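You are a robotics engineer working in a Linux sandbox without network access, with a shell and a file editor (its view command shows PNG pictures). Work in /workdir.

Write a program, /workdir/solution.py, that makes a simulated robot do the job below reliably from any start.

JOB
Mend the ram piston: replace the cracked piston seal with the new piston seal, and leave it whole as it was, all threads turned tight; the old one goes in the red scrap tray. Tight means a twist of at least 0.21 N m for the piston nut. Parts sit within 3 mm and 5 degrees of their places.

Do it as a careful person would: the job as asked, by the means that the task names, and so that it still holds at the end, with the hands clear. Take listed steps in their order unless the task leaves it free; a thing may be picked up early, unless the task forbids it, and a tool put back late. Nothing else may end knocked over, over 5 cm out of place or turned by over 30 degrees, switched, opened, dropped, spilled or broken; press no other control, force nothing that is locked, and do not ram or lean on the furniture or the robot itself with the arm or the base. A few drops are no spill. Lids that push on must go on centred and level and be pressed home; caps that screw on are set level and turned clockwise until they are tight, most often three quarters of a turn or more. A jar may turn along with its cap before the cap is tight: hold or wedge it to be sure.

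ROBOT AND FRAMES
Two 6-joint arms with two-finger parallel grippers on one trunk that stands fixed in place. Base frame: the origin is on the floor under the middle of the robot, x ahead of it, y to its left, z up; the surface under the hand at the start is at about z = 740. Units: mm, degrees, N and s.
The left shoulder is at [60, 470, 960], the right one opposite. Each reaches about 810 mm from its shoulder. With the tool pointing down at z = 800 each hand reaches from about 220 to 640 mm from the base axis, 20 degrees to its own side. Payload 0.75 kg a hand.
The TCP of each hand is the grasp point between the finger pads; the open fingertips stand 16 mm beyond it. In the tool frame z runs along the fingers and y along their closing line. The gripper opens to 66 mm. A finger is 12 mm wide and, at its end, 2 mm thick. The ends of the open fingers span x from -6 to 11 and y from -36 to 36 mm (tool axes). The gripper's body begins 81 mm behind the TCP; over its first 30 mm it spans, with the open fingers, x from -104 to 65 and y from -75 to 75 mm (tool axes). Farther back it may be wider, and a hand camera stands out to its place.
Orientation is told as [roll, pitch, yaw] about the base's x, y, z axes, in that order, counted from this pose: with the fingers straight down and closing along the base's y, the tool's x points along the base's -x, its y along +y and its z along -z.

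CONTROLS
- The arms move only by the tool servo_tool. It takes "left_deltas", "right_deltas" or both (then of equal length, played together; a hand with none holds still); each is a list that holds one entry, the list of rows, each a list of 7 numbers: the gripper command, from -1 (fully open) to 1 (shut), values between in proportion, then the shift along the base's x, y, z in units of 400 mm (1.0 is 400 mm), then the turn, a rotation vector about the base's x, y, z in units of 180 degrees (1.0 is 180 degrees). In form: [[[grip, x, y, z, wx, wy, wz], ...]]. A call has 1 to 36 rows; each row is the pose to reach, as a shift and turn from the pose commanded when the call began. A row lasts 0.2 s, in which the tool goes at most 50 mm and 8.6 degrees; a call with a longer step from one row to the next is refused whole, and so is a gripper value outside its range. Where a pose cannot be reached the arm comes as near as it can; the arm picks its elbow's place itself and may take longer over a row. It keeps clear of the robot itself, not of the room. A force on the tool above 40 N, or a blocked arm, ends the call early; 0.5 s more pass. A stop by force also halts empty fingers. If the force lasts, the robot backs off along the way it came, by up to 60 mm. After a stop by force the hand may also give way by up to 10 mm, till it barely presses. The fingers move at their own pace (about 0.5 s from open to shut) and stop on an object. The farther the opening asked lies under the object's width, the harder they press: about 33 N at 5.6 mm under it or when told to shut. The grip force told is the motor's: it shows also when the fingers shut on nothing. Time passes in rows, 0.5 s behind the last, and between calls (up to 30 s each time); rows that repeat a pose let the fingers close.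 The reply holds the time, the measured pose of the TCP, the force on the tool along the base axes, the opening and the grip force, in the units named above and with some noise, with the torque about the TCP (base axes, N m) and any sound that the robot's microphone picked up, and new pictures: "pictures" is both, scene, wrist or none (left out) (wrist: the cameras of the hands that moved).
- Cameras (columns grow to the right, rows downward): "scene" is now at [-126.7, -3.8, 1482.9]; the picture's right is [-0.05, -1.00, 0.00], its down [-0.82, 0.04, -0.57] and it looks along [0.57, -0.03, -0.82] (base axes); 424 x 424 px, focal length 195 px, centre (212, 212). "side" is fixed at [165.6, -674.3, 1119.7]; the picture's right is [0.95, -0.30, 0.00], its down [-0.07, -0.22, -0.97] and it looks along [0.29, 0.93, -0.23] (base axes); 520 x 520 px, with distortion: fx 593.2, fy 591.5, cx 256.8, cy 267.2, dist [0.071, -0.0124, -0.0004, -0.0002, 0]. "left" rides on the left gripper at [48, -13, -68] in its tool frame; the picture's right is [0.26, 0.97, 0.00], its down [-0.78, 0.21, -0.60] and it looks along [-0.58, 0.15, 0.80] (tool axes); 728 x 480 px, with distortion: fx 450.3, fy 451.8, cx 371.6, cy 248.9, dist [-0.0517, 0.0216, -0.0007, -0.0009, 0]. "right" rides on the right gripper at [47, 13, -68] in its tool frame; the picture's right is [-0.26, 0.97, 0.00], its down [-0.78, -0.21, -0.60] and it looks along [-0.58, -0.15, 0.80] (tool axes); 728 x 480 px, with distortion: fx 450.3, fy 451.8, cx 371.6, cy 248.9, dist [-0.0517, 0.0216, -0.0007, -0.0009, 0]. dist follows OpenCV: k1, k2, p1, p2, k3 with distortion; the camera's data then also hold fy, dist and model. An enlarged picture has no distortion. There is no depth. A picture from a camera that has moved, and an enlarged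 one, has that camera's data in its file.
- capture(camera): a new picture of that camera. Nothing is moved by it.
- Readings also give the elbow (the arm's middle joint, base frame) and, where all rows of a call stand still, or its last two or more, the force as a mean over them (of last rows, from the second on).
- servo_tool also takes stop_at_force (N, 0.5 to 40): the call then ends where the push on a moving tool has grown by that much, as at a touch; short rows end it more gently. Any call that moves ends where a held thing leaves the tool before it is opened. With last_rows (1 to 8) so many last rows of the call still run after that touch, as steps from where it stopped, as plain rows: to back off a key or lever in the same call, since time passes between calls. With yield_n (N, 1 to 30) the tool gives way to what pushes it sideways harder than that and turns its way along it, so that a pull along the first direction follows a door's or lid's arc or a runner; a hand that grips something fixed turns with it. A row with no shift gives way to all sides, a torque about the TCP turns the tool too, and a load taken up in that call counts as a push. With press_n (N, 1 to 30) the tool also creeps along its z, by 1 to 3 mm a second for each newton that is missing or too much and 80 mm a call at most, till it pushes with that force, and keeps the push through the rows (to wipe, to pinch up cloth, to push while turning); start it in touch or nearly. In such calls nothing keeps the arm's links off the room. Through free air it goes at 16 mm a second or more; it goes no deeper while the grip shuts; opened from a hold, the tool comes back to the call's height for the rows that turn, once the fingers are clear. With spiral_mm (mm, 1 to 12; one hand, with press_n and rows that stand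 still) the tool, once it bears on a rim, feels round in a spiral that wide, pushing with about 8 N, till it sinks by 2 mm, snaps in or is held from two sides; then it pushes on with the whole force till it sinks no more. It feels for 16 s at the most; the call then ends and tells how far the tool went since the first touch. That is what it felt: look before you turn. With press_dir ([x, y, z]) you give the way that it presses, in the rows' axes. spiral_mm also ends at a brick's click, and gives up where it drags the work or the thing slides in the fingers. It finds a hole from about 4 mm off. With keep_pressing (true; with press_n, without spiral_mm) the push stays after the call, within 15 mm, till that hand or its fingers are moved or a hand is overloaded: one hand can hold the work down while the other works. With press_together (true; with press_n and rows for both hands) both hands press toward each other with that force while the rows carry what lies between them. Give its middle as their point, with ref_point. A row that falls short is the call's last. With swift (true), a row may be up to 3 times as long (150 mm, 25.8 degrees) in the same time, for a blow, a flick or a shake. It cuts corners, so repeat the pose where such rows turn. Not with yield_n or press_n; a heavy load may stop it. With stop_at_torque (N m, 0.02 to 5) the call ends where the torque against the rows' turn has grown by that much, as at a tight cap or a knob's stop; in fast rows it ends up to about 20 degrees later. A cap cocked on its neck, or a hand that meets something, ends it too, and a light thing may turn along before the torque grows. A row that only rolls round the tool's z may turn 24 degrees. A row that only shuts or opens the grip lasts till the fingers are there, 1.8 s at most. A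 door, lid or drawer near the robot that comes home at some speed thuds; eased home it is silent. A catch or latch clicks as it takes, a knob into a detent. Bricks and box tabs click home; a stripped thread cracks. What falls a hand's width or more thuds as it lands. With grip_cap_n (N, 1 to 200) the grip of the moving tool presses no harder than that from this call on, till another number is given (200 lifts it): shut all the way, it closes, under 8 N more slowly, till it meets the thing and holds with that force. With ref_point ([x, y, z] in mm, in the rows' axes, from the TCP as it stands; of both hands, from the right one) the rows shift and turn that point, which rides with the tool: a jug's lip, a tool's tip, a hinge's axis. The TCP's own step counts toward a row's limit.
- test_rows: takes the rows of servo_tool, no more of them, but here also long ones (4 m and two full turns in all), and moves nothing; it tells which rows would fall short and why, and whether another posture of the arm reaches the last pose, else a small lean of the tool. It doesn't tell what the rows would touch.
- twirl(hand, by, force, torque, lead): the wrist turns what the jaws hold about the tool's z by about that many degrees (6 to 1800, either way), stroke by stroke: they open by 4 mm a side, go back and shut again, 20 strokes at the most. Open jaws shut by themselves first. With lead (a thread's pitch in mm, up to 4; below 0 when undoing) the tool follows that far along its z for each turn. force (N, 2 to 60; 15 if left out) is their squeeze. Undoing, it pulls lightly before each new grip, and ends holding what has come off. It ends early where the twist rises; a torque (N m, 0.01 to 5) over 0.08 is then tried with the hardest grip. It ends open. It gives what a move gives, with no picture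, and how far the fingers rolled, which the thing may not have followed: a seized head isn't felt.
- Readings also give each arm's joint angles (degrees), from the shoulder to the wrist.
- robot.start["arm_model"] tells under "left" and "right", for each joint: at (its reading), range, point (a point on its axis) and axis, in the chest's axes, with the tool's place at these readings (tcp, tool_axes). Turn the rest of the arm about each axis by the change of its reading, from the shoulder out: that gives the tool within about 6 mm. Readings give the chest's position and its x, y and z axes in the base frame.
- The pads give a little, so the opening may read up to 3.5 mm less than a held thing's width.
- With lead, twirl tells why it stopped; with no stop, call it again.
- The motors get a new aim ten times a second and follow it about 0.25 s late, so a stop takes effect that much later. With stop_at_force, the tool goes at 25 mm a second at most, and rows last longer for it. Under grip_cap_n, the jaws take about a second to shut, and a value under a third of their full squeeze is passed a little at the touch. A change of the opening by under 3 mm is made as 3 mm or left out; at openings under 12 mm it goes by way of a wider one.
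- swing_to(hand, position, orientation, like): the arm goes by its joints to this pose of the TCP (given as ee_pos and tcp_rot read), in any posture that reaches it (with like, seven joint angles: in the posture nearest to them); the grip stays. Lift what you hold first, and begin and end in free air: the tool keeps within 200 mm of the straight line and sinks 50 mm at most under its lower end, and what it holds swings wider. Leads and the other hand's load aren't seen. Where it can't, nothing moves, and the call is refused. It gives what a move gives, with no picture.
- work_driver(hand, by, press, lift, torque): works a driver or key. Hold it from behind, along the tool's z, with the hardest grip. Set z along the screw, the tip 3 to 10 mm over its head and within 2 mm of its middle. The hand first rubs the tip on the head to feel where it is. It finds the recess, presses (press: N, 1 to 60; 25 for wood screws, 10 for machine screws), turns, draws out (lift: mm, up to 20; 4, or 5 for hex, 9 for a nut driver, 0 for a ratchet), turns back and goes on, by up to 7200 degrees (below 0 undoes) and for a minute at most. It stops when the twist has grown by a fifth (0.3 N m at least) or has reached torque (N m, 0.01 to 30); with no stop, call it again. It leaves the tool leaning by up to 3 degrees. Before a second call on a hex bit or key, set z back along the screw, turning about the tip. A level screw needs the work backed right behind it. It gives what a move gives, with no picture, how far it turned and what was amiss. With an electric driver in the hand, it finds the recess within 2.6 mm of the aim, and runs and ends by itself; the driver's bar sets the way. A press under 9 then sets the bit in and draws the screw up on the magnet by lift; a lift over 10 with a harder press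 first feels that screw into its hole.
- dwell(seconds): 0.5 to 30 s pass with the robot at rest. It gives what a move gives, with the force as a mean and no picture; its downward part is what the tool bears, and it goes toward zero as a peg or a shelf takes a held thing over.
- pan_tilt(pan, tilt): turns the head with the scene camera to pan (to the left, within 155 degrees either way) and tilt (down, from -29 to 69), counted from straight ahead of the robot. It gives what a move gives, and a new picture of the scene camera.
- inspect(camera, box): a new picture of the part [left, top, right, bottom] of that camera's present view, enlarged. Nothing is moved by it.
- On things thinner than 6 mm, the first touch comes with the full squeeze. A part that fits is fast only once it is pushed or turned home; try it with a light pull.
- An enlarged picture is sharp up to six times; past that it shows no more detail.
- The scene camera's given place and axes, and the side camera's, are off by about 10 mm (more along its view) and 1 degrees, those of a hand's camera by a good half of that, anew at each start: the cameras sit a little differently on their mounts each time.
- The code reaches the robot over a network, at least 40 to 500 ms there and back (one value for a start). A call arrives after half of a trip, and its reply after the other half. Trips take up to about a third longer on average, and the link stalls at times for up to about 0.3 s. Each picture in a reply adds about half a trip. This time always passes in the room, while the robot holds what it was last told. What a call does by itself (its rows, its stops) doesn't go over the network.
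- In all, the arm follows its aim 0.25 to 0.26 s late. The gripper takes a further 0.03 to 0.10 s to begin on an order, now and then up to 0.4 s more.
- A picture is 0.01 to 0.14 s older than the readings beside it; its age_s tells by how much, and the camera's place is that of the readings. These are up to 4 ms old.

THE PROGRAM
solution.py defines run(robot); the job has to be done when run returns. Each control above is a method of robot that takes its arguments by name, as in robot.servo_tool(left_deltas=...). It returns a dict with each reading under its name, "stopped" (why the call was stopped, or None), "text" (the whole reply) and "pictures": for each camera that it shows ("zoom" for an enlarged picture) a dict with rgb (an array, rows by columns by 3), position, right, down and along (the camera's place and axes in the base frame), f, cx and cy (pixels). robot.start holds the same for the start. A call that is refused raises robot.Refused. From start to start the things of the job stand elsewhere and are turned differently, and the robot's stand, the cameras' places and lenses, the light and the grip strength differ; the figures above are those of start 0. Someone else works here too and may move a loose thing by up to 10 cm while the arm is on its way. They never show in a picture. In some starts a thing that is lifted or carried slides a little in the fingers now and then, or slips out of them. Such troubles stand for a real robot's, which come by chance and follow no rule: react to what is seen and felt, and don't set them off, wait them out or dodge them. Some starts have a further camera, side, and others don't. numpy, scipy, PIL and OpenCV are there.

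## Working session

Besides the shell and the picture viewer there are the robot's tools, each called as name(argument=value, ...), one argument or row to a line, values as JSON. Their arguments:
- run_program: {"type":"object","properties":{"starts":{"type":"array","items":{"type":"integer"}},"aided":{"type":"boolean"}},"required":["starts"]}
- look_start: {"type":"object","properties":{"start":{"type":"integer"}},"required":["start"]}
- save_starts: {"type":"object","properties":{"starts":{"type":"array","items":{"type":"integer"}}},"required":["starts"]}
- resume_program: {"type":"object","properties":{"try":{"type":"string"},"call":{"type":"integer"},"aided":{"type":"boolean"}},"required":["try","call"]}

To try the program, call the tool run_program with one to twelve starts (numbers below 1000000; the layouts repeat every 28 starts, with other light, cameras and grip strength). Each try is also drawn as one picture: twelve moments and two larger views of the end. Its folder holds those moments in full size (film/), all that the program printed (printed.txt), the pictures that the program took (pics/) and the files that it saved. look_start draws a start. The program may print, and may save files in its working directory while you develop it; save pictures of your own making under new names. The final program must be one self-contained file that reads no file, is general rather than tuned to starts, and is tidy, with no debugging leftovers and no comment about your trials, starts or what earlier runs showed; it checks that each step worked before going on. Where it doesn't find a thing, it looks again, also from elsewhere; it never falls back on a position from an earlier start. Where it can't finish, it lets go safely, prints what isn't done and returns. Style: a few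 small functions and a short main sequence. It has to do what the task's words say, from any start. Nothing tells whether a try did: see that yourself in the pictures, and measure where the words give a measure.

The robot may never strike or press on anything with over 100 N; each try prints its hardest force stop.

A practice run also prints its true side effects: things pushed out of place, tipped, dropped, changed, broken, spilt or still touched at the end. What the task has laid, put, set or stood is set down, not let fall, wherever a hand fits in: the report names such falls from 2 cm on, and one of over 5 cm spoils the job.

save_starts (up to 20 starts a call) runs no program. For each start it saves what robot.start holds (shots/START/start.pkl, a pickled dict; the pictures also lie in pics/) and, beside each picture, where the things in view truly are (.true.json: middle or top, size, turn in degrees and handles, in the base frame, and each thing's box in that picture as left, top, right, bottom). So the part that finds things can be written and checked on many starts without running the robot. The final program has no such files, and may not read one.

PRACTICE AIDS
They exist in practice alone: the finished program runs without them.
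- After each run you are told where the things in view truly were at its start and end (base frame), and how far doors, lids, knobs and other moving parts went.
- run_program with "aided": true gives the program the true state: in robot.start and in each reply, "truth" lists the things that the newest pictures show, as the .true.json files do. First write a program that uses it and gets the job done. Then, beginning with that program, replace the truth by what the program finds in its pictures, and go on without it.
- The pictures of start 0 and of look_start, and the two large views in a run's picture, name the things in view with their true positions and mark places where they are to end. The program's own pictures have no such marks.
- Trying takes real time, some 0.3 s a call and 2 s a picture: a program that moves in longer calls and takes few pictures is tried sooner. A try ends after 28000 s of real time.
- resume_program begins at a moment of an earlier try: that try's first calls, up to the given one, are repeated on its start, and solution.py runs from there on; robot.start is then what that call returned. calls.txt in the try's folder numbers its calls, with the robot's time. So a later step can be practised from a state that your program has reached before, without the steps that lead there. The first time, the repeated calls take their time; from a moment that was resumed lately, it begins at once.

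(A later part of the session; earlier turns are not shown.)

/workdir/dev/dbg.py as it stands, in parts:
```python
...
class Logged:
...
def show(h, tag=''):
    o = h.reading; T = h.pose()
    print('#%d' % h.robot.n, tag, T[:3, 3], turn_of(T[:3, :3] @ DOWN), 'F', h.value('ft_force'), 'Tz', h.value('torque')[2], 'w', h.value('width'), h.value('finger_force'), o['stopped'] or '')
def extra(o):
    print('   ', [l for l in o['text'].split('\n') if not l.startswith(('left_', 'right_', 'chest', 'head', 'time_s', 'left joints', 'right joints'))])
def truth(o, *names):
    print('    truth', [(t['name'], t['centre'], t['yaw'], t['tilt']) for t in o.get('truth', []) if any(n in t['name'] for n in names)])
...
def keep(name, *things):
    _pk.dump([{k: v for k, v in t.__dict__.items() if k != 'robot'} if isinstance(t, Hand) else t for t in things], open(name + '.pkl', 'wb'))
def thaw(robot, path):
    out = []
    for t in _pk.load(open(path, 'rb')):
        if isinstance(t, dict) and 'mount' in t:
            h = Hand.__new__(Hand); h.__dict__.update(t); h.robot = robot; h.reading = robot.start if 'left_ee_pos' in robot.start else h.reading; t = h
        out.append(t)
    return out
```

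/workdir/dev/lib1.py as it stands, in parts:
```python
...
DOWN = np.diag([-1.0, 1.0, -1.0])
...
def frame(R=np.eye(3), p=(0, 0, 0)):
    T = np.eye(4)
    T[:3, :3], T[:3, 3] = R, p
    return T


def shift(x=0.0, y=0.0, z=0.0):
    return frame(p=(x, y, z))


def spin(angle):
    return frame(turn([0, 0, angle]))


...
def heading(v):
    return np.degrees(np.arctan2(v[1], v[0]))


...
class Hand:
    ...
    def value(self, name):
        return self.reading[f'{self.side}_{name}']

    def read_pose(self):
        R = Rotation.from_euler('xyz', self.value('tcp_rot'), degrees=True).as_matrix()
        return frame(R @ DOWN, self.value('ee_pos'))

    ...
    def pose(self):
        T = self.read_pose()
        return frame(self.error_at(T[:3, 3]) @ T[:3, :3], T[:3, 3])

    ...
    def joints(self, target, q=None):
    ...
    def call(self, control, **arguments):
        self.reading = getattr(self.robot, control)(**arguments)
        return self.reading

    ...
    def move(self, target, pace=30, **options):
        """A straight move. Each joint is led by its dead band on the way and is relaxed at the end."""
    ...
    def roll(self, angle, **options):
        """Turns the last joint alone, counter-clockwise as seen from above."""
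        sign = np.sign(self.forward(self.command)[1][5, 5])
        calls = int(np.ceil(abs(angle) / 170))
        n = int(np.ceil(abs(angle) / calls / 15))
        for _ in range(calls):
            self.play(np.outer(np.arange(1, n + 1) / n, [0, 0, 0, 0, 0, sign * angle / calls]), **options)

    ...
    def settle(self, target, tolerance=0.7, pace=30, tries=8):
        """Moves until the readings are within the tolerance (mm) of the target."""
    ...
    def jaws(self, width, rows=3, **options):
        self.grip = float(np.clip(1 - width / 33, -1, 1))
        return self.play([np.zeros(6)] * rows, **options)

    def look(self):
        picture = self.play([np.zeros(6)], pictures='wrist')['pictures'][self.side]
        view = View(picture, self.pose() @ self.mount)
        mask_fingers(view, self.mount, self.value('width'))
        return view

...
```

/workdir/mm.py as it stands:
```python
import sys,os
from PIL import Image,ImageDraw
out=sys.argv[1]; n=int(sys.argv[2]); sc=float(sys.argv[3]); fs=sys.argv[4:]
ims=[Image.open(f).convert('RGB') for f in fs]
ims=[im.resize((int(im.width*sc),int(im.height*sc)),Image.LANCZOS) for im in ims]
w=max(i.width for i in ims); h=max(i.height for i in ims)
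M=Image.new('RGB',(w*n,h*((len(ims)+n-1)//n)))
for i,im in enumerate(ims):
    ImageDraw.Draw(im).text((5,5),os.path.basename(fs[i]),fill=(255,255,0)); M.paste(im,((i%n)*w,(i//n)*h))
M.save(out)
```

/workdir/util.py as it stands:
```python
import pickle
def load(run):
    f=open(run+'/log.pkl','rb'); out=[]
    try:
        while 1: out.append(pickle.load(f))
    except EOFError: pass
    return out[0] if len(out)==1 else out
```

```bash
cd /workdir && ls runs/008_start0 runs/008_start0/pics runs/008_start0/film; tail -12 runs/008_start0/calls.txt; python3 mm.py /tmp/a.png 2 1 runs/008_start0/pics/102_left.png runs/008_start0/pics/104_left.png runs/008_start0/pics/105_zoom.png
```

```text
runs/008_start0:
calls.txt
end.pkl
film
film.png
log.pkl
ov380.png
ov410.png
ov430.png
pics
printed.txt
s0.pkl
s1.pkl
s2.pkl
s3.pkl
s4.pkl
solution.py

runs/008_start0/film:
00_0s.png
01_11s.png
02_23s.png
03_42s.png
04_54s.png
05_65s.png
06_77s.png
07_90s.png
08_103s.png
09_124s.png
10_138s.png
11_150s.png

runs/008_start0/pics:
000_left.json
000_left.png
000_right.json
000_right.png
000_scene.json
000_scene.png
000_side.json
000_side.png
005_left.json
005_left.png
007_left.json
007_left.png
010_left.json
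010_left.png
012_left.json
012_left.png
015_left.json
015_left.png
026_left.json
026_left.png
044_left.json
044_left.png
058_left.json
058_left.png
073_left.json
073_left.png
091_left.json
091_left.png
102_left.json
102_left.png
104_left.json
104_left.png
105_zoom.json
105_zoom.png
71 128.3 s servo_tool
72 129.4 s servo_tool
73 131.4 s servo_tool
74 134.1 s servo_tool
75 136.9 s servo_tool
76 138.4 s servo_tool
77 139.9 s servo_tool
78 142.6 s servo_tool
79 145.3 s servo_tool
80 147.2 s servo_tool
81 149.6 s servo_tool
82 149.9 s inspect
```

View /tmp/a.png

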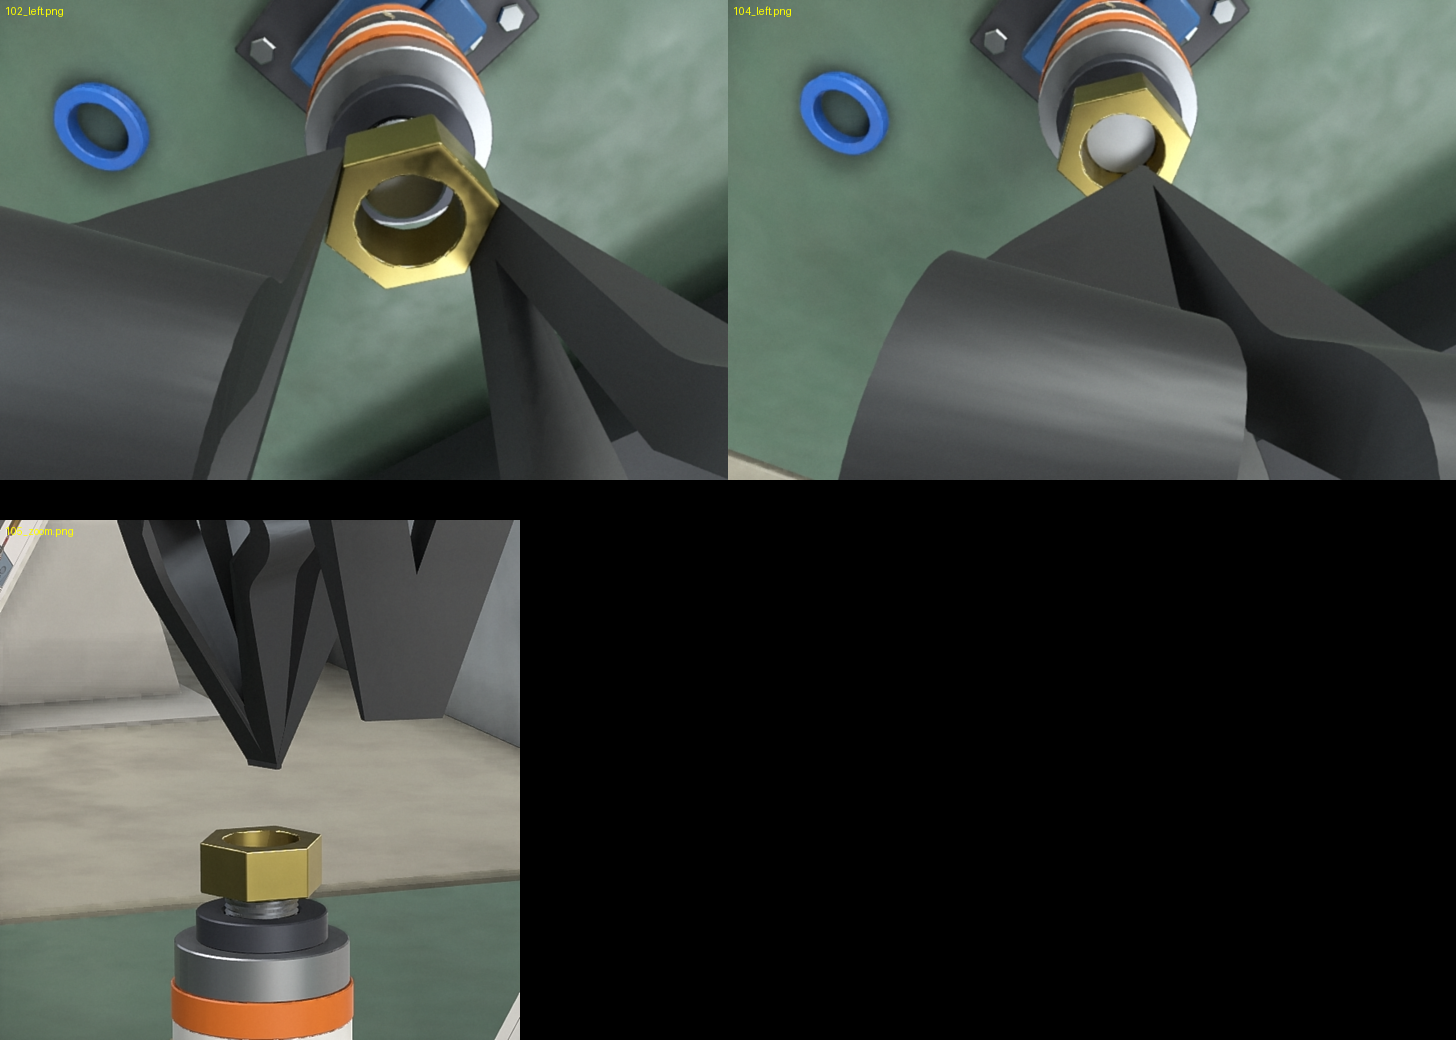

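```bash
cd /workdir && cat > dev/e5.py <<'EOF'

def zoom(robot, box=(225, 215, 315, 305)):
    robot.inspect(camera='side', box=list(box))

def run(robot):
    robot = Logged(robot); L, W = thaw(robot, '/workdir/runs/008_start0/end.pkl')
    L.reading = robot.dwell(seconds=0.5); show(L, 'start')
    L.command = L.joints(L.read_pose()) + [0, -0.5, 0.2, 0, 0, 0]
    L.jaws(50)
    yaw = heading(-L.pose()[:3, 0]); print('yaw', yaw)
    parts = [('nut', 186, 166.5, 0, 50), ('washer', 172.5, 154.5, 3.5, 50), ('end plate', 161, 142.5, 3.5, 66), ('guide', 150.5, 132.5, 3.5, 66), ('back', 143.5, 125.5, 3.5, 66), ('cracked', 131.5, 113.5, 3.5, 66)]
    spots = [(460, 330), (380, 330), (300, 330), (300, 250), (300, 170), (310, 60)]
    for (name, z, foot, dx, op), spot in zip(parts, spots):
        grasp = W @ spin(yaw + 0.8) @ frame(DOWN, (dx, 0, z))
        L.jaws(op)
        L.settle(W @ spin(yaw + 0.8) @ frame(DOWN, (dx, 0, 200)), 1.0); L.look(); zoom(robot)
        L.settle(grasp, pace=10); show(L, 'at ' + name)
        keep('at_' + name[:3], L, W)
        L.jaws(0, pictures='wrist'); show(L, 'shut'); truth(L.reading, name); zoom(robot)
        T = L.pose()
        for k in range(1, 8):
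            L.move(shift(z=6) @ L.pose(), 3); show(L, 'pull')
            if L.reading['stopped'] or L.pose()[2, 3] > T[2, 3] + 15: break
        L.move(shift(z=190 - foot) @ T, 8, pictures='wrist'); show(L, 'up'); truth(L.reading, name); zoom(robot)
        if L.reading['stopped'] or L.value('width') < 10: break
        if name == 'nut':
            L.roll(-yaw if yaw < 0 else 360 - yaw) if False else L.roll(-yaw); yaw = 0; show(L, 'unrolled')
        L.move(frame(DOWN, (*spot, L.pose()[2, 3]))); show(L, 'over')
        L.move(frame(DOWN, (*spot, 741 + z - foot + 15)), 20); show(L, 'near')
        for k in range(3):
            L.move(frame(DOWN, (*spot, L.pose()[2, 3] - 7)), 4, pictures='wrist' if k == 2 else 'none'); show(L, 'down')
        truth(L.reading, name)
        L.jaws(op); L.move(shift(z=40) @ L.pose(), 10, pictures='wrist'); show(L, 'left it'); truth(L.reading, name)
        L.move(frame(DOWN, (*spot, 960)))
        keep('after_' + name[:3], L, W)
    L.settle(W @ frame(DOWN, (0, 0, 200)), 1.0); L.look(); zoom(robot); keep('end', L, W)
EOF
cat dev/lib1.py dev/dbg.py dev/e5.py > solution.py
```

```text
(no output)
```

resume_program(
  try="008_start0",
  call=82,
  aided=true,
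)

```text
start 0: the program ran to its end; ended at 322 s after 109 calls; force stops 8, the hardest at 48 N; side effects: rp rod is still touched; picture: runs/009_start0/film.png
truly, at the start (base frame, mm): piston body middle [460.0, 180.0, 854.0], turned -90.0 degrees; guide ring middle [460.0, 180.0, 842.0], turned -90.0 degrees; back-up ring middle [460.0, 180.0, 850.0], turned -90.0 degrees; new piston seal middle [544.0, 334.0, 746.0], turned -79.0 degrees; back-up ring middle [460.0, 180.0, 869.0], turned -90.0 degrees; guide ring middle [460.0, 180.0, 878.0], turned -90.0 degrees; piston end plate middle [460.0, 180.0, 888.0], turned -90.0 degrees; thrust washer middle [460.0, 180.0, 898.0], turned -90.0 degrees; piston nut middle [460.0, 180.0, 909.0], turned -90.0 degrees; cracked piston seal middle [460.0, 180.0, 860.0], turned -90.0 degrees; scrap top [460.0, -105.0, 744.0], turned -90.0 degrees; red scrap tray middle [460.0, -105.0, 757.0], turned -90.0 degrees
truly, at the end (base frame, mm): piston body middle [460.0, 180.0, 854.0], turned -90.0 degrees; guide ring middle [460.0, 180.0, 842.0], turned -90.0 degrees; back-up ring middle [460.0, 180.0, 850.0], turned -90.0 degrees; new piston seal middle [544.0, 334.0, 746.0], turned -79.0 degrees; back-up ring middle [459.0, 180.0, 869.0], turned -90.0 degrees; guide ring middle [459.0, 180.0, 878.0], turned -90.0 degrees; piston end plate middle [299.0, 323.0, 746.0], turned -91.0 degrees; thrust washer middle [378.0, 326.0, 744.0], turned -92.0 degrees; piston nut middle [459.0, 327.0, 747.0], turned -150.0 degrees; cracked piston seal middle [460.0, 180.0, 860.0], turned -90.0 degrees; scrap top [460.0, -105.0, 744.0], turned -90.0 degrees; leaflet middle [723.0, 238.0, 873.0], turned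 -89.0 degrees; red scrap tray middle [460.0, -105.0, 757.0], turned -90.0 degrees
t it [380.8 329.9 794.3] [ 0.05 -0.09  0.41] F [-0.2, 0.3, -0.3] Tz 0.01 w 49.8 0.1 
    truth [('thrust washer', [378.0, 326.0, 744.0], -92.0, 0)]
#62 at end plate [462.8 186.1 902.4] [ 0.11 -0.03 -0.31] F [4.8, -3.5, 0.1] Tz 0.05 w 65.8 0.3 
#63 shut [462.8 186.1 902.6] [ 0.01 -0.03 -0.31] F [2.5, -1.8, 0.3] Tz 0.01 w 47.2 32.2 
    truth [('piston end plate', [460.0, 180.0, 889.0], -90.0, 0)]
#65 pull [462.2 185.9 905.6] [ 0.01  0.07 -0.31] F [3.3, -2.0, -4.0] Tz -0.01 w 47.2 32.8 
#66 pull [462.4 186.  914. ] [ 0.01 -0.03 -0.31] F [-0.5, 0.5, -2.9] Tz 0.06 w 47.2 33.1 
#67 pull [462.6 186.  921.7] [ 0.1  -0.03 -0.11] F [1.9, -0.4, -1.6] Tz 0.0 w 47.2 32.8 
#68 up [461.8 186.8 946.6] [ 0.41  0.57 -0.21] F [-3.3, 2.4, -3.6] Tz 0.04 w 47.2 33.2 
    truth [('piston end plate', [459.0, 181.0, 933.0], -90.0, 1)]
#70 over [300.6 330.  953.4] [-0.64 -1.42 -0.41] F [2.5, -2.0, 0.1] Tz 0.0 w 47.2 32.9 
#71 near [294.4 333.  778.5] [-0.33  0.38 -0.6 ] F [-0.9, 0.0, -1.1] Tz 0.04 w 47.2 32.9 
#72 down [299.2 331.4 768.9] [0.04 0.48 0.1 ] F [0.3, 1.5, -2.7] Tz -0.04 w 47.2 32.9 
#73 down [300.1 328.9 762. ] [-0.16 -0.12 -0.1 ] F [0.6, -1.3, -2.6] Tz 0.01 w 47.2 33.2 
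#74 down [302.  328.2 758.9] [-0.37 -0.53  0.2 ] F [-3.3, 0.5, 10.9] Tz 0.08 w 47.2 32.8 
    truth [('piston end plate', [299.0, 323.0, 746.0], -91.0, 0)]
#76 left it [302.7 329.  796.4] [-0.06 -0.52  0.2 ] F [-0.1, -0.9, -0.5] Tz 0.02 w 66.0 0.1 
    truth [('piston end plate', [299.0, 323.0, 746.0], -91.0, 0)]
#92 at guide [463.4 185.1 892.7] [-0.01 -0.03 -0.01] F [-0.3, 0.8, 0.7] Tz -0.03 w 66.0 0.0 
#93 shut [463.  185.4 892.8] [ 0.09  0.07 -0.01] F [-1.9, 2.3, -0.1] Tz 0.0 w 48.8 33.2 
    truth [('guide ring', [460.0, 180.0, 842.0], -90.0, 0), ('guide ring', [459.0, 180.0, 878.0], -90.0, 0)]
#95 pull [462.8 185.8 895.7] [0.49 0.27 0.09] F [-2.3, 0.7, -2.0] Tz 0.03 w 48.8 32.4 
#96 pull [462.6 185.9 900.7] [0.39 0.27 0.09] F [-2.2, 3.0, -2.1] Tz -0.06 w 48.8 33.1 
#97 pull [462.5 185.6 905.7] [0.49 0.47 0.09] F [3.8, -2.8, 3.4] Tz -0.1 w 19.5 33.2 stopped in row 4 (left hand): the held thing left the tool; the commanded pose is now the measured one
#98 up [462.8 185.4 906. ] [1.17 1.78 0.27] F [5.9, -3.3, 5.4] Tz -0.16 w 19.5 33.3 stopped in row 6 (left hand): the force on the tool passed its limit at 46 N (the readings are from after the stop); the commanded pose is now the measured one
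    truth [('guide ring', [460.0, 180.0, 842.0], -90.0, 0), ('guide ring', [459.0, 180.0, 878.0], -90.0, 0)]
```

```bash
cd /workdir && cat runs/009_start0/printed.txt | cut -c1-260; ls runs/009_start0/pics | grep png | tr '\n' ' '
```

```text
#1 start [459.6 186.  959.9] [  0.59   0.17 118.64] F [-2.0, -0.3, -0.1] Tz 0.04 w 0.0 24.7 
yaw 118.64594056975874
#7 at nut [459.4 185.7 926.8] [  0.3   -0.07 118.64] F [3.0, -0.6, 0.6] Tz 0.0 w 50.0 0.1 
#8 shut [460.6 186.8 926.2] [  0.13  -0.11 118.83] F [2.3, -1.1, -0.1] Tz 0.02 w 29.0 32.6 
    truth [('piston nut', [460.0, 180.0, 915.0], -31.0, 0)]
#10 pull [460.  187.  929.1] [  0.51  -0.2  118.75] F [0.4, 0.3, -3.4] Tz 0.08 w 29.0 32.5 
#11 pull [459.3 187.5 933.2] [  0.94  -0.18 118.76] F [0.9, -0.7, -0.5] Tz -0.07 w 29.0 32.8 
#12 pull [459.2 187.  938.7] [  0.83  -0.11 118.85] F [3.1, -2.1, -1.1] Tz -0.04 w 29.0 32.6 
#13 pull [459.2 187.2 946.1] [  0.78  -0.22 118.75] F [-0.2, 0.6, -1.8] Tz 0.01 w 29.0 32.8 
#14 up [461.9 185.2 950.6] [ -0.18   0.07 118.72] F [3.5, -3.6, -0.5] Tz 0.03 w 29.0 33.0 
    truth [('piston nut', [461.0, 178.0, 940.0], -31.0, 0)]
#16 unrolled [458.7 185.  955.3] [-0.45  1.57  0.49] F [-7.4, 4.1, -2.7] Tz 0.08 w 29.0 32.9 
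#17 over [463.9 332.3 955.1] [ 0.02  0.36 -0.38] F [6.3, -1.1, 0.7] Tz 0.0 w 29.0 33.0 
#18 near [454.5 330.6 778.9] [-0.09 -0.14 -0.89] F [2.4, -1.1, -1.5] Tz 0.1 w 29.0 33.1 
#19 down [457.3 329.6 771.5] [ 0.09  0.36 -0.38] F [-3.8, 2.6, -0.5] Tz -0.06 w 29.0 33.2 
#20 down [459.  329.  764.8] [0.07 0.15 0.01] F [-3.3, 0.4, -1.2] Tz -0.02 w 29.0 33.2 
#21 down [460.5 330.5 757.5] [-0.03 -0.15  0.21] F [-3.2, 0.6, -0.2] Tz -0.01 w 29.0 33.2 
    truth [('piston nut', [459.0, 327.0, 747.0], -150.0, 0)]
#23 left it [463.8 330.3 796.1] [ 0.07 -0.25  0.31] F [3.1, -0.1, -1.5] Tz 0.03 w 50.0 0.1 
    truth [('piston nut', [459.0, 327.0, 747.0], -150.0, 0)]
#38 at washer [463.8 186.5 912.8] [ 0.19 -0.03  0.19] F [4.7, -2.1, 0.2] Tz -0.06 w 50.0 0.2 
#39 shut [463.5 186.  912.8] [ 0.09 -0.03  0.19] F [3.9, -4.6, 0.3] Tz -0.03 w 34.8 32.9 
    truth [('thrust washer', [460.0, 180.0, 899.0], -91.0, 0)]
#41 pull [462.9 185.9 916.6] [-0.01  0.07  0.19] F [4.3, -2.8, -2.2] Tz 0.02 w 34.8 33.5 
#42 pull [462.5 185.9 922.2] [-0.01  0.17  0.19] F [-0.4, 0.1, -3.7] Tz 0.02 w 34.8 33.1 
#43 pull [462.8 185.7 927.9] [0.09 0.37 0.19] F [0.7, -1.3, -2.5] Tz 0.03 w 34.8 33.1 
#44 up [463.5 186.1 948.3] [0.07 0.28 0.49] F [-0.6, 0.4, -1.5] Tz -0.05 w 34.8 33.2 
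    truth [('thrust washer', [460.0, 180.0, 934.0], -91.0, 0)]
#46 over [380.  331.6 953.9] [-0.2  -0.88 -0.5 ] F [1.8, -1.6, 0.5] Tz 0.04 w 34.8 32.9 
#47 near [375.6 329.3 776.3] [-0.23  0.11 -0.49] F [0.5, -0.5, -0.9] Tz 0.03 w 34.8 33.0 
#48 down [377.  330.3 767.9] [-0.04  0.61 -0.09] F [-1.4, 0.6, -1.3] Tz -0.02 w 34.8 32.9 
#49 down [379.6 329.4 762.2] [-0.24 -0.19  0.01] F [0.8, -0.1, -1.1] Tz -0.07 w 34.8 32.8 
#50 down [381.1 329.9 757.4] [-0.05 -0.49  0.4 ] F [-3.3, 1.8, 2.6] Tz -0.03 w 34.8 33.4 
    truth [('thrust washer', [378.0, 326.0, 744.0], -92.0, 1)]
#52 left it [380.8 329.9 794.3] [ 0.05 -0.09  0.41] F [-0.2, 0.3, -0.3] Tz 0.01 w 49.8 0.1 
    truth [('thrust washer', [378.0, 326.0, 744.0], -92.0, 0)]
#62 at end plate [462.8 186.1 902.4] [ 0.11 -0.03 -0.31] F [4.8, -3.5, 0.1] Tz 0.05 w 65.8 0.3 
#63 shut [462.8 186.1 902.6] [ 0.01 -0.03 -0.31] F [2.5, -1.8, 0.3] Tz 0.01 w 47.2 32.2 
    truth [('piston end plate', [460.0, 180.0, 889.0], -90.0, 0)]
#65 pull [462.2 185.9 905.6] [ 0.01  0.07 -0.31] F [3.3, -2.0, -4.0] Tz -0.01 w 47.2 32.8 
#66 pull [462.4 186.  914. ] [ 0.01 -0.03 -0.31] F [-0.5, 0.5, -2.9] Tz 0.06 w 47.2 33.1 
#67 pull [462.6 186.  921.7] [ 0.1  -0.03 -0.11] F [1.9, -0.4, -1.6] Tz 0.0 w 47.2 32.8 
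#68 up [461.8 186.8 946.6] [ 0.41  0.57 -0.21] F [-3.3, 2.4, -3.6] Tz 0.04 w 47.2 33.2 
    truth [('piston end plate', [459.0, 181.0, 933.0], -90.0, 1)]
#70 over [300.6 330.  953.4] [-0.64 -1.42 -0.41] F [2.5, -2.0, 0.1] Tz 0.0 w 47.2 32.9 
#71 near [294.4 333.  778.5] [-0.33  0.38 -0.6 ] F [-0.9, 0.0, -1.1] Tz 0.04 w 47.2 32.9 
#72 down [299.2 331.4 768.9] [0.04 0.48 0.1 ] F [0.3, 1.5, -2.7] Tz -0.04 w 47.2 32.9 
#73 down [300.1 328.9 762. ] [-0.16 -0.12 -0.1 ] F [0.6, -1.3, -2.6] Tz 0.01 w 47.2 33.2 
#74 down [302.  328.2 758.9] [-0.37 -0.53  0.2 ] F [-3.3, 0.5, 10.9] Tz 0.08 w 47.2 32.8 
    truth [('piston end plate', [299.0, 323.0, 746.0], -91.0, 0)]
#76 left it [302.7 329.  796.4] [-0.06 -0.52  0.2 ] F [-0.1, -0.9, -0.5] Tz 0.02 w 66.0 0.1 
    truth [('piston end plate', [299.0, 323.0, 746.0], -91.0, 0)]
#92 at guide [463.4 185.1 892.7] [-0.01 -0.03 -0.01] F [-0.3, 0.8, 0.7] Tz -0.03 w 66.0 0.0 
#93 shut [463.  185.4 892.8] [ 0.09  0.07 -0.01] F [-1.9, 2.3, -0.1] Tz 0.0 w 48.8 33.2 
    truth [('guide ring', [460.0, 180.0, 842.0], -90.0, 0), ('guide ring', [459.0, 180.0, 878.0], -90.0, 0)]
#95 pull [462.8 185.8 895.7] [0.49 0.27 0.09] F [-2.3, 0.7, -2.0] Tz 0.03 w 48.8 32.4 
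#96 pull [462.6 185.9 900.7] [0.39 0.27 0.09] F [-2.2, 3.0, -2.1] Tz -0.06 w 48.8 33.1 
#97 pull [462.5 185.6 905.7] [0.49 0.47 0.09] F [3.8, -2.8, 3.4] Tz -0.1 w 19.5 33.2 stopped in row 4 (left hand): the held thing left the tool; the commanded pose is now the measured one
#98 up [462.8 185.4 906. ] [1.17 1.78 0.27] F [5.9, -3.3, 5.4] Tz -0.16 w 19.5 33.3 stopped in row 6 (left hand): the force on the tool passed its limit at 46 N (the readings are from after the stop); the commanded pose is now the measured one
    truth [('guide ring', [460.0, 180.0, 842.0], -90.0, 0), ('guide ring', [459.0, 180.0, 878.0], -90.0, 0)]
106_zoom.png 112_left.png 113_zoom.png 115_left.png 116_zoom.png 122_left.png 123_zoom.png 130_left.png 133_left.png 140_left.png 141_zoom.png 151_left.png 152_zoom.png 157_left.png 158_zoom.png 164_left.png 166_left.png 170_left.png 172_zoom.png 178_left.png 179_zoom.png 184_left.png 185_zoom.png 191_left.png 193_left.png 204_left.png 205_zoom.png 212_left.png 213_zoom.png 217_left.png 218_zoom.png 228_left.png 229_zoom.png 
```

```bash
cd /workdir && p=runs/009_start0/pics; python3 mm.py /tmp/a.png 3 1 $p/141_zoom.png $p/172_zoom.png $p/205_zoom.png $p/213_zoom.png $p/218_zoom.png $p/185_zoom.png;  python3 mm.py /tmp/b.png 2 1 $p/140_left.png $p/157_left.png $p/170_left.png $p/184_left.png $p/204_left.png $p/217_left.png
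```

```text
(no output)
```

View /tmp/a.png

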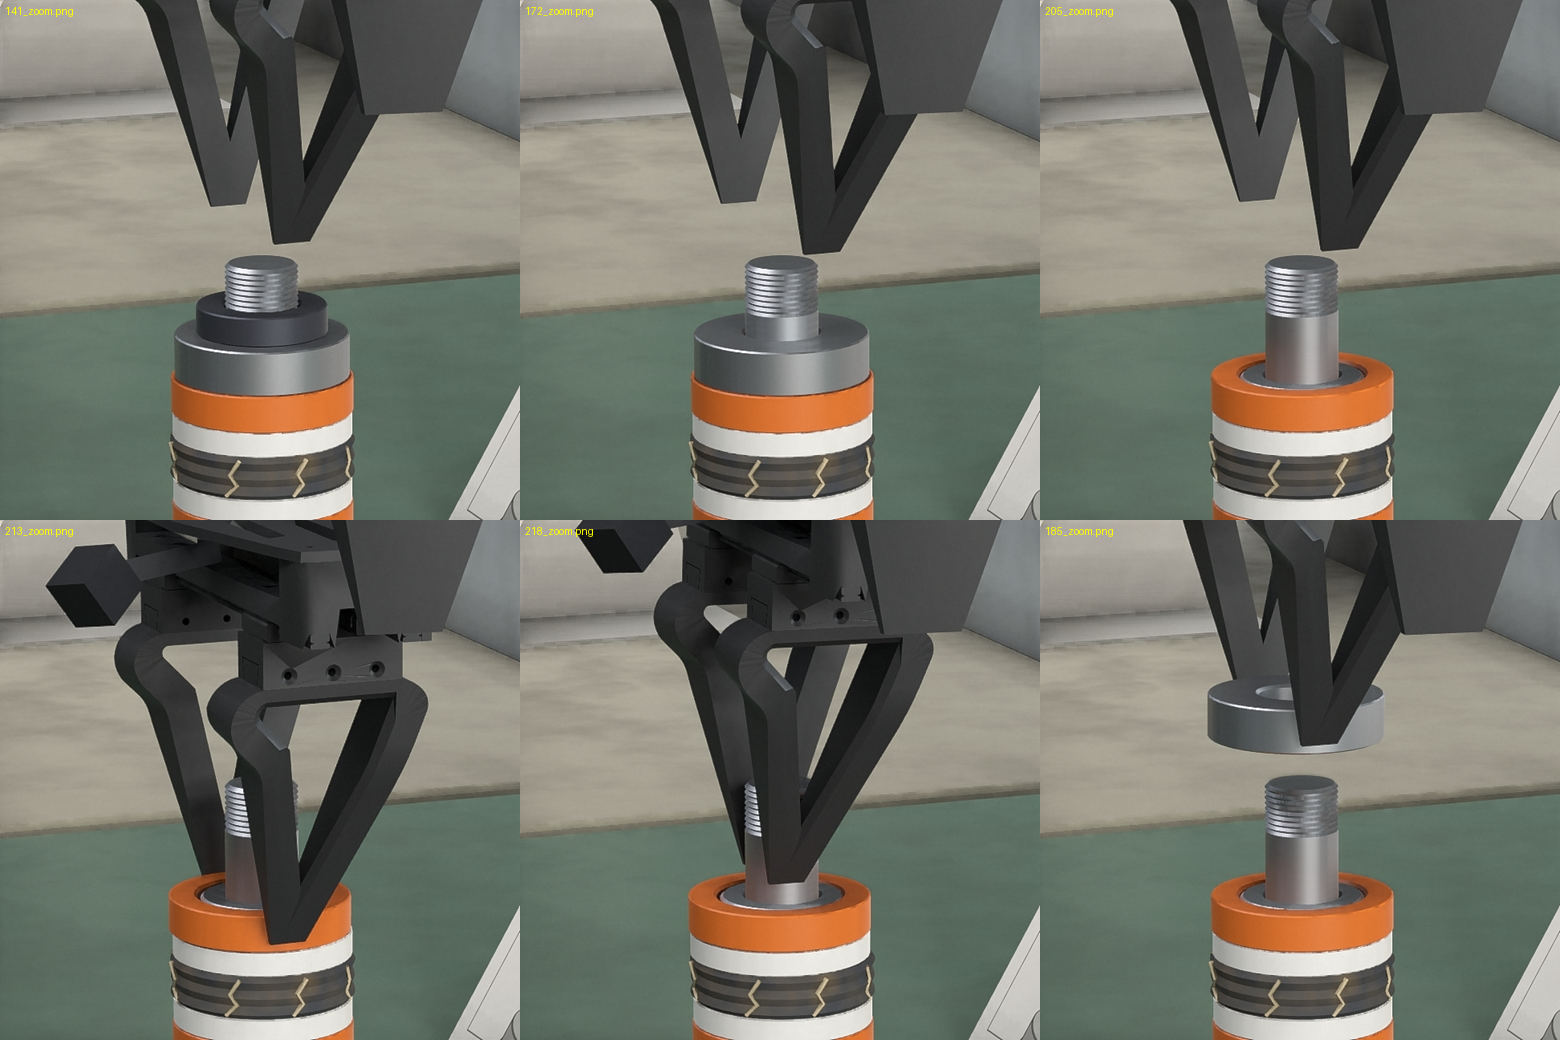

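View /tmp/b.png

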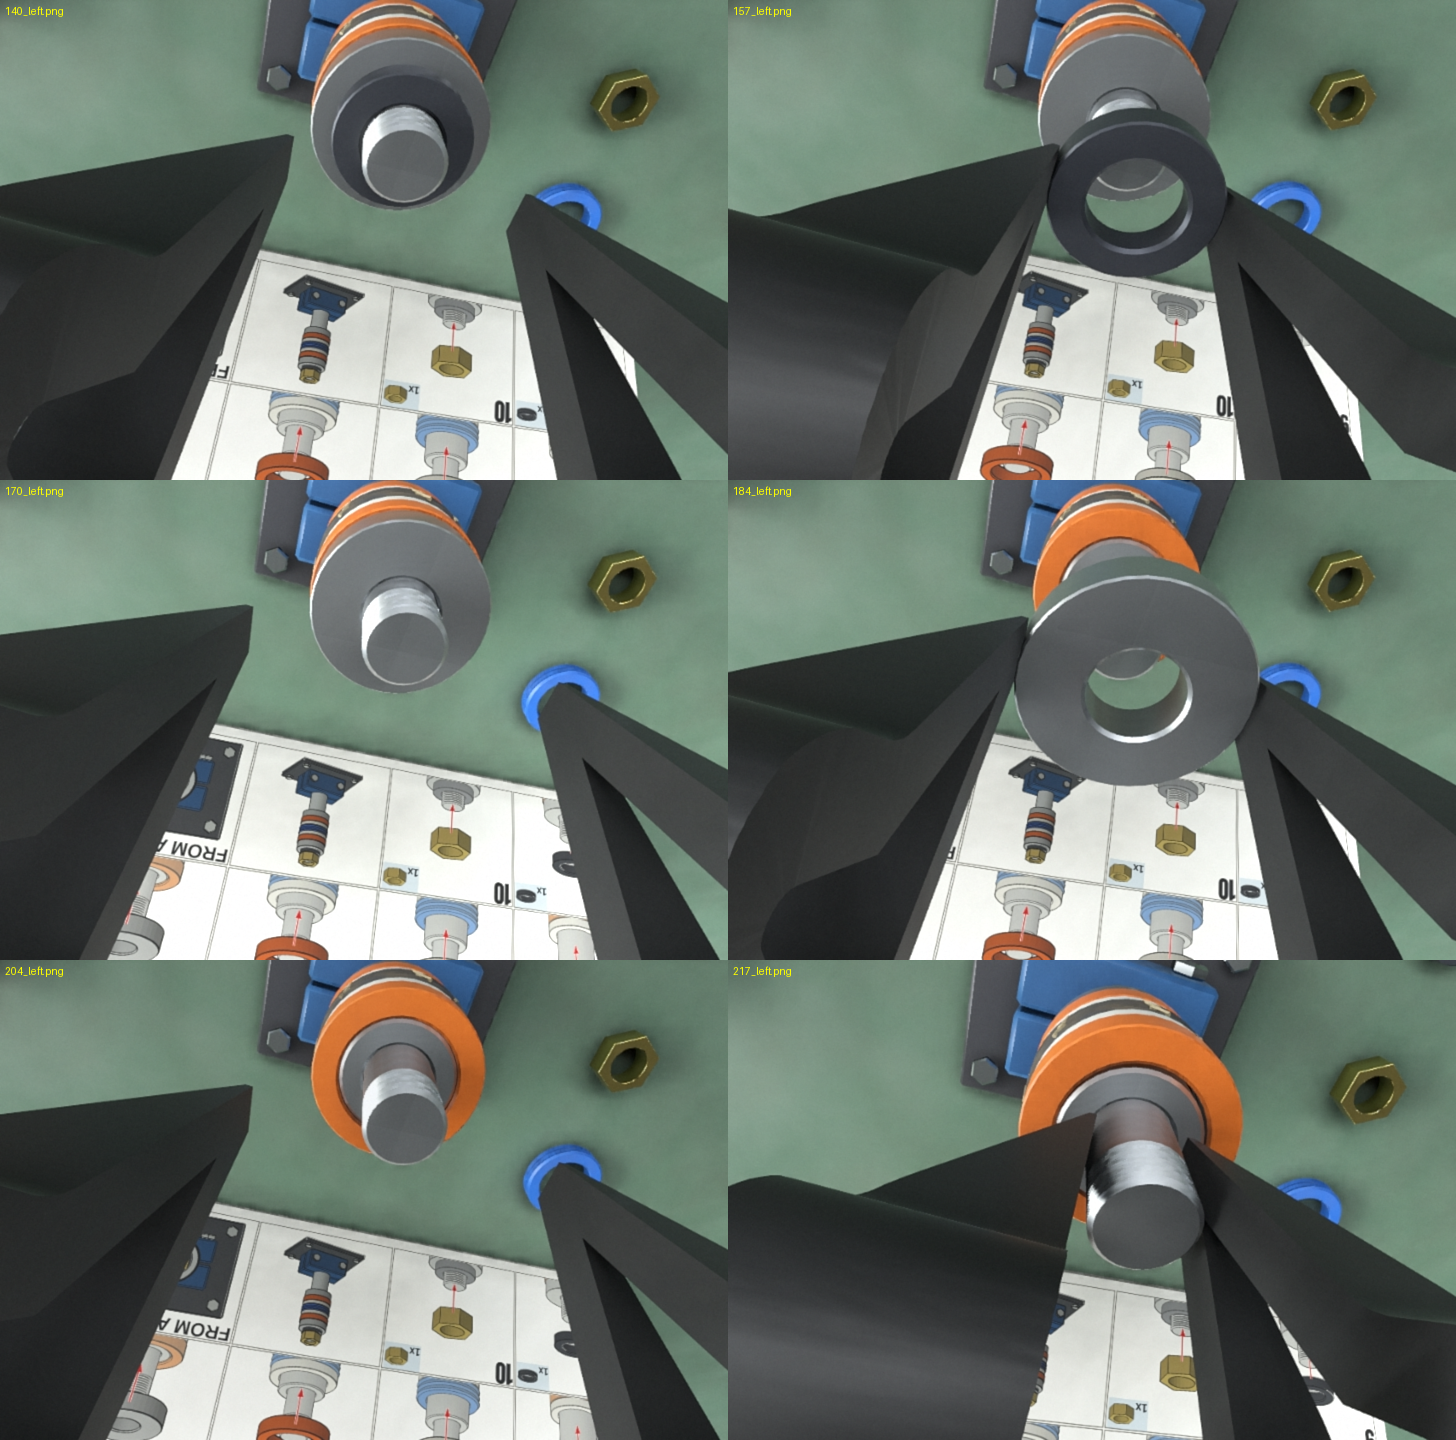

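```bash
cd /workdir && head -3 runs/009_start0/calls.txt; tail -18 runs/009_start0/calls.txt; ls runs/009_start0; python3 - <<'EOF'
import util
log=util.load('runs/009_start0')
print(len(log))
print(log[97][2]['text']); print(log[98][2]['text'])
EOF
```

```text
1 3.5 s servo_tool
2 5.8 s servo_tool
3 7.5 s servo_tool
174 301.4 s servo_tool
175 302.9 s servo_tool
176 303.1 s inspect
177 304.9 s servo_tool
178 306.6 s servo_tool
179 308.3 s servo_tool
180 310.1 s servo_tool
181 310.4 s inspect
182 312.2 s servo_tool
183 313.2 s servo_tool
184 314.5 s servo_tool
185 315.9 s servo_tool
186 317.1 s servo_tool
187 318.3 s servo_tool
188 319.5 s servo_tool
189 320.8 s servo_tool
190 321.6 s servo_tool
191 321.9 s inspect
after_end.pkl
after_nut.pkl
after_was.pkl
at_end.pkl
at_gui.pkl
at_nut.pkl
at_was.pkl
calls.txt
end.pkl
film
film.png
log.pkl
pics
printed.txt
solution.py
110
time_s: 308.3
left_ee_pos: [462.5, 185.6, 905.7]
left_tcp_rot: [0.6, 3.3, 0.1]
left_ft_force: [3.8, -2.8, 3.4]
left_torque: [0.26, 0.3, -0.1]
left_width: 19.5
left_finger_force: 33.2
left_joint angles: [34.7, 32.9, 0.0, 71.4, 1.4, 78.8, 34.4]
left_elbow: [235.1, 348.9, 1178.9]
right_ee_pos: [323.5, -333.2, 1057.6]
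right_tcp_rot: [0.3, -0.3, 0.1]
right_ft_force: [0.1, 0.6, -0.5]
right_torque: [0.02, -0.01, 0.02]
right_width: 66.0
right_finger_force: 0.1
right_joint angles: [27.3, -12.0, 0.0, 103.6, 0.1, 88.1, 27.2]
right_elbow: [56.0, -471.9, 1266.1]
left joints allow a turn about the tool's z of: [210.0, -140.0]
chest position: [0.1, 0.0, 960.1]
chest axes: [[1.0, 0.0, 0.0], [0.0, 1.0, 0.0], [0.0, 0.0, 1.0]]
head pan, tilt: [-2.8, 55.3]
stopped in row 4 (left hand): the held thing left the tool; the commanded pose is now the measured one
time_s: 310.1
left_ee_pos: [462.8, 185.4, 906.0]
left_tcp_rot: [1.3, 4.6, 0.3]
left_ft_force: [5.9, -3.3, 5.4]
left_torque: [0.24, 0.31, -0.16]
left_width: 19.5
left_finger_force: 33.3
left_joint angles: [34.6, 34.0, 0.0, 69.5, 1.7, 81.1, 34.5]
left_elbow: [239.0, 347.1, 1174.9]
right_ee_pos: [323.5, -333.2, 1057.6]
right_tcp_rot: [0.3, -0.3, 0.1]
right_ft_force: [0.4, 0.1, -0.8]
right_torque: [-0.02, 0.01, 0.02]
right_width: 66.0
right_finger_force: 0.1
right_joint angles: [27.3, -12.0, 0.0, 103.6, 0.1, 88.1, 27.2]
right_elbow: [56.0, -471.9, 1266.1]
left joints allow a turn about the tool's z of: [210.0, -140.0]
chest position: [-0.0, 0.0, 960.1]
chest axes: [[1.0, 0.0001, 0.0001], [-0.0001, 1.0, 0.0], [-0.0001, 0.0, 1.0]]
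head pan, tilt: [-2.8, 55.3]
stops so far: 1, the hardest at 46 N
stopped in row 6 (left hand): the force on the tool passed its limit at 46 N (the readings are from after the stop); the commanded pose is now the measured one
```

```bash
cd /workdir && cat > dev/e6.py <<'EOF'

def zoom(robot, box=(225, 215, 315, 305)):
    robot.inspect(camera='side', box=list(box))

def run(robot):
    robot = Logged(robot); L, W = thaw(robot, '/workdir/runs/009_start0/at_gui.pkl')
    L.reading = robot.dwell(seconds=0.5); show(L, 'start')
    L.command = L.joints(L.read_pose()) + [0, -0.5, 0.2, 0, 0, 0]
    L.jaws(66); show(L, 'opened'); L.move(W @ frame(DOWN, (0, 0, 230)), 10); show(L, 'up')
    for tg in ([440, 185, 980], [460, 185, 970]):
        o = L.call('swing_to', hand='left', position=tg, orientation=[1.5, 2.5, 0]); show(L, 'swung'); print(o['left_ee_pos'], o['left_tcp_rot']); extra(o)
        L.command = L.joints(frame(Rotation.from_euler('xyz', [1.5, 2.5, 0], degrees=True).as_matrix() @ DOWN, tg)); print(L.command - L.joints(L.read_pose()))
        L.roll(-170); show(L, 'rolled'); print(L.command - L.joints(L.read_pose())); L.roll(170); show(L, 'back'); print(L.command - L.joints(L.read_pose()))
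    parts = [('guide', 150.5, 132.5, 3.5, 66), ('back', 143.5, 125.5, 3.5, 66), ('cracked', 131.5, 113.5, 3.5, 66)]
    spots = [(300, 250), (300, 170), (310, 60)]
    for (name, z, foot, dx, op), spot in zip(parts, spots):
      for attempt in range(3):
        grasp = W @ frame(DOWN, (dx, 0, z))
        L.jaws(op)
        L.settle(W @ frame(DOWN, (dx, 0, 200)), 1.5); L.look(); zoom(robot)
        L.settle(grasp, 1.0, pace=10); show(L, 'at ' + name)
        keep('at_' + name[:3], L, W)
        if name == 'cracked':
            for cap in (3, 6, 12):
                L.jaws(0, rows=8, grip_cap_n=cap, pictures='wrist'); show(L, 'cap %d' % cap)
            L.jaws(0, grip_cap_n=200)
        L.jaws(0, pictures='wrist'); show(L, 'shut'); truth(L.reading, name); zoom(robot)
        T = L.pose()
        for k in range(1, 10):
            L.move(shift(z=6) @ L.pose(), 3, pictures='wrist'); show(L, 'pull'); truth(L.reading, name)
            if L.reading['stopped'] or L.pose()[2, 3] > T[2, 3] + 150 - foot: break
        if not L.reading['stopped']:
            L.move(shift(z=190 - foot) @ T, 8, pictures='wrist'); show(L, 'up'); truth(L.reading, name); zoom(robot)
        if L.reading['stopped']:
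            L.command = L.joints(L.read_pose()) + [0, -0.5, 0.2, 0, 0, 0]; continue
        L.move(frame(DOWN, (*spot, L.pose()[2, 3]))); show(L, 'over')
        L.move(frame(DOWN, (*spot, 741 + z - foot + 15)), 20); show(L, 'near')
        for k in range(3):
            L.move(frame(DOWN, (*spot, L.pose()[2, 3] - 7)), 4, pictures='wrist' if k == 2 else 'none'); show(L, 'down')
        truth(L.reading, name)
        L.jaws(op); L.move(shift(z=40) @ L.pose(), 10, pictures='wrist'); show(L, 'left it'); truth(L.reading, name)
        L.move(frame(DOWN, (*spot, 960)))
        keep('after_' + name[:3], L, W)
        break
    L.settle(W @ frame(DOWN, (0, 0, 200)), 1.0); L.look(); zoom(robot); keep('end', L, W)
EOF
cat dev/lib1.py dev/dbg.py dev/e6.py > solution.py
```

```text
(no output)
```

resume_program(
  try="009_start0",
  call=179,
  aided=true,
)

```text
start 0: the program ran to its end; ended at 503 s after 109 calls; force stops 1, the hardest at 44 N; side effects: none; picture: runs/010_start0/film.png
truly, at the start (base frame, mm): piston body middle [460.0, 180.0, 854.0], turned -90.0 degrees; guide ring middle [460.0, 180.0, 842.0], turned -90.0 degrees; back-up ring middle [460.0, 180.0, 850.0], turned -90.0 degrees; new piston seal middle [544.0, 334.0, 746.0], turned -79.0 degrees; back-up ring middle [460.0, 180.0, 869.0], turned -90.0 degrees; guide ring middle [460.0, 180.0, 878.0], turned -90.0 degrees; piston end plate middle [460.0, 180.0, 888.0], turned -90.0 degrees; thrust washer middle [460.0, 180.0, 898.0], turned -90.0 degrees; piston nut middle [460.0, 180.0, 909.0], turned -90.0 degrees; cracked piston seal middle [460.0, 180.0, 860.0], turned -90.0 degrees; scrap top [460.0, -105.0, 744.0], turned -90.0 degrees; red scrap tray middle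 [460.0, -105.0, 757.0], turned -90.0 degrees
truly, at the end (base frame, mm): piston body middle [460.0, 180.0, 854.0], turned -78.0 degrees; guide ring middle [460.0, 180.0, 842.0], turned -78.0 degrees; back-up ring middle [461.0, 180.0, 851.0], turned -78.0 degrees; new piston seal middle [544.0, 334.0, 746.0], turned -79.0 degrees; back-up ring middle [295.0, 162.0, 743.0], turned -88.0 degrees; guide ring middle [296.0, 244.0, 745.0], turned -88.0 degrees; piston end plate middle [299.0, 323.0, 746.0], turned -96.0 degrees; thrust washer middle [378.0, 326.0, 744.0], turned -92.0 degrees; piston nut middle [459.0, 327.0, 747.0], turned -150.0 degrees; cracked piston seal middle [460.0, 179.0, 861.0], turned -77.0 degrees; scrap top [460.0, -105.0, 744.0], turned -90.0 degrees; leaflet middle [723.0, 238.0, 873.0], turned -89.0 degrees; red scrap tray middle [460.0, -105.0, 757.0], turned -90.0 degrees
.8 186.1 872. ] [ 0.05 -0.13 -1.01] F [3.1, -2.7, 0.9] Tz -0.09 w 49.5 31.6 
    truth [('cracked piston seal', [460.0, 180.0, 860.0], -89.0, 0)]
#83 pull [462.4 185.7 873.2] [ 0.12  0.07 -0.51] F [0.8, -1.2, -6.2] Tz 0.0 w 49.5 31.1 
    truth [('cracked piston seal', [460.0, 180.0, 861.0], -88.0, 0)]
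#84 pull [462.2 185.7 876.4] [ 0.23  0.37 -0.61] F [3.9, -3.6, -6.9] Tz 0.04 w 49.5 31.2 
    truth [('cracked piston seal', [460.0, 180.0, 864.0], -88.0, 0)]
#85 pull [462.3 185.7 880.5] [ 0.33  0.47 -0.61] F [3.1, -2.7, -7.8] Tz 0.05 w 49.5 31.5 
    truth [('cracked piston seal', [460.0, 180.0, 869.0], -88.0, 1)]
#86 pull [462.2 185.9 885.9] [ 0.33  0.57 -0.61] F [3.1, -3.4, -8.4] Tz 0.0 w 49.5 31.0 
    truth [('cracked piston seal', [459.0, 180.0, 874.0], -88.0, 1)]
#87 pull [462.1 185.6 891.3] [ 0.53  0.77 -0.61] F [7.3, -5.2, -5.6] Tz 0.05 w 49.5 31.4 
    truth [('cracked piston seal', [459.0, 180.0, 879.0], -88.0, 1)]
#88 pull [462.  185.7 902.3] [ 0.43  0.57 -0.71] F [3.9, -1.8, -5.3] Tz -0.01 w 49.5 31.3 
    truth [('cracked piston seal', [460.0, 180.0, 890.0], -88.0, 1)]
#89 pull [461.9 185.8 904. ] [ 0.43  0.77 -0.71] F [3.7, -4.2, -7.6] Tz 0.05 w 49.5 31.5 
    truth [('cracked piston seal', [459.0, 180.0, 892.0], -88.0, 1)]
#90 pull [462.  185.7 910.3] [ 0.43  0.77 -0.71] F [7.5, -6.5, -3.8] Tz 0.07 w 49.5 31.5 
    truth [('cracked piston seal', [459.0, 180.0, 898.0], -88.0, 1)]
#91 up [461.8 186.7 947.8] [ 0.14  0.17 -0.91] F [3.5, -2.4, -5.2] Tz 0.08 w 49.5 31.4 
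    truth [('cracked piston seal', [459.0, 181.0, 936.0], -88.0, 0)]
#93 over [447.  188.8 956.3] [ 1.36 -2.98  8.64] F [1.7, 5.2, 1.4] Tz 0.08 w 19.2 0.1 stopped in row 6 (left hand): the arm was blocked; the commanded pose is now the measured one
#94 near [265.8 110.1 772.5] [ 1.94  0.06 -0.73] F [-0.1, -0.8, 1.3] Tz -0.03 w 0.0 24.2 
#95 down [287.7  62.5 760.4] [ 0.41  0.88 -0.56] F [0.6, 0.0, -0.9] Tz 0.02 w 0.0 23.5 
#96 down [298.6  55.9 757.9] [ 0.34  1.17 -0.46] F [-9.6, 10.5, 10.6] Tz 0.02 w 0.0 23.6 
#97 down [299.1  55.6 758. ] [ 0.55  1.26 -0.57] F [-1.1, 2.2, 1.4] Tz -0.03 w 0.0 24.0 stopped in row 6 (left hand): the force on the tool passed its limit at 44 N (the readings are from after the stop); the commanded pose is now the measured one
    truth [('cracked piston seal', [460.0, 179.0, 861.0], -77.0, 1)]
#99 left it [298.3  57.8 800.8] [ 0.75  1.66 -0.48] F [-2.2, 3.4, -0.8] Tz 0.05 w 66.0 0.1 
    truth [('cracked piston seal', [460.0, 179.0, 861.0], -77.0, 1)]
```

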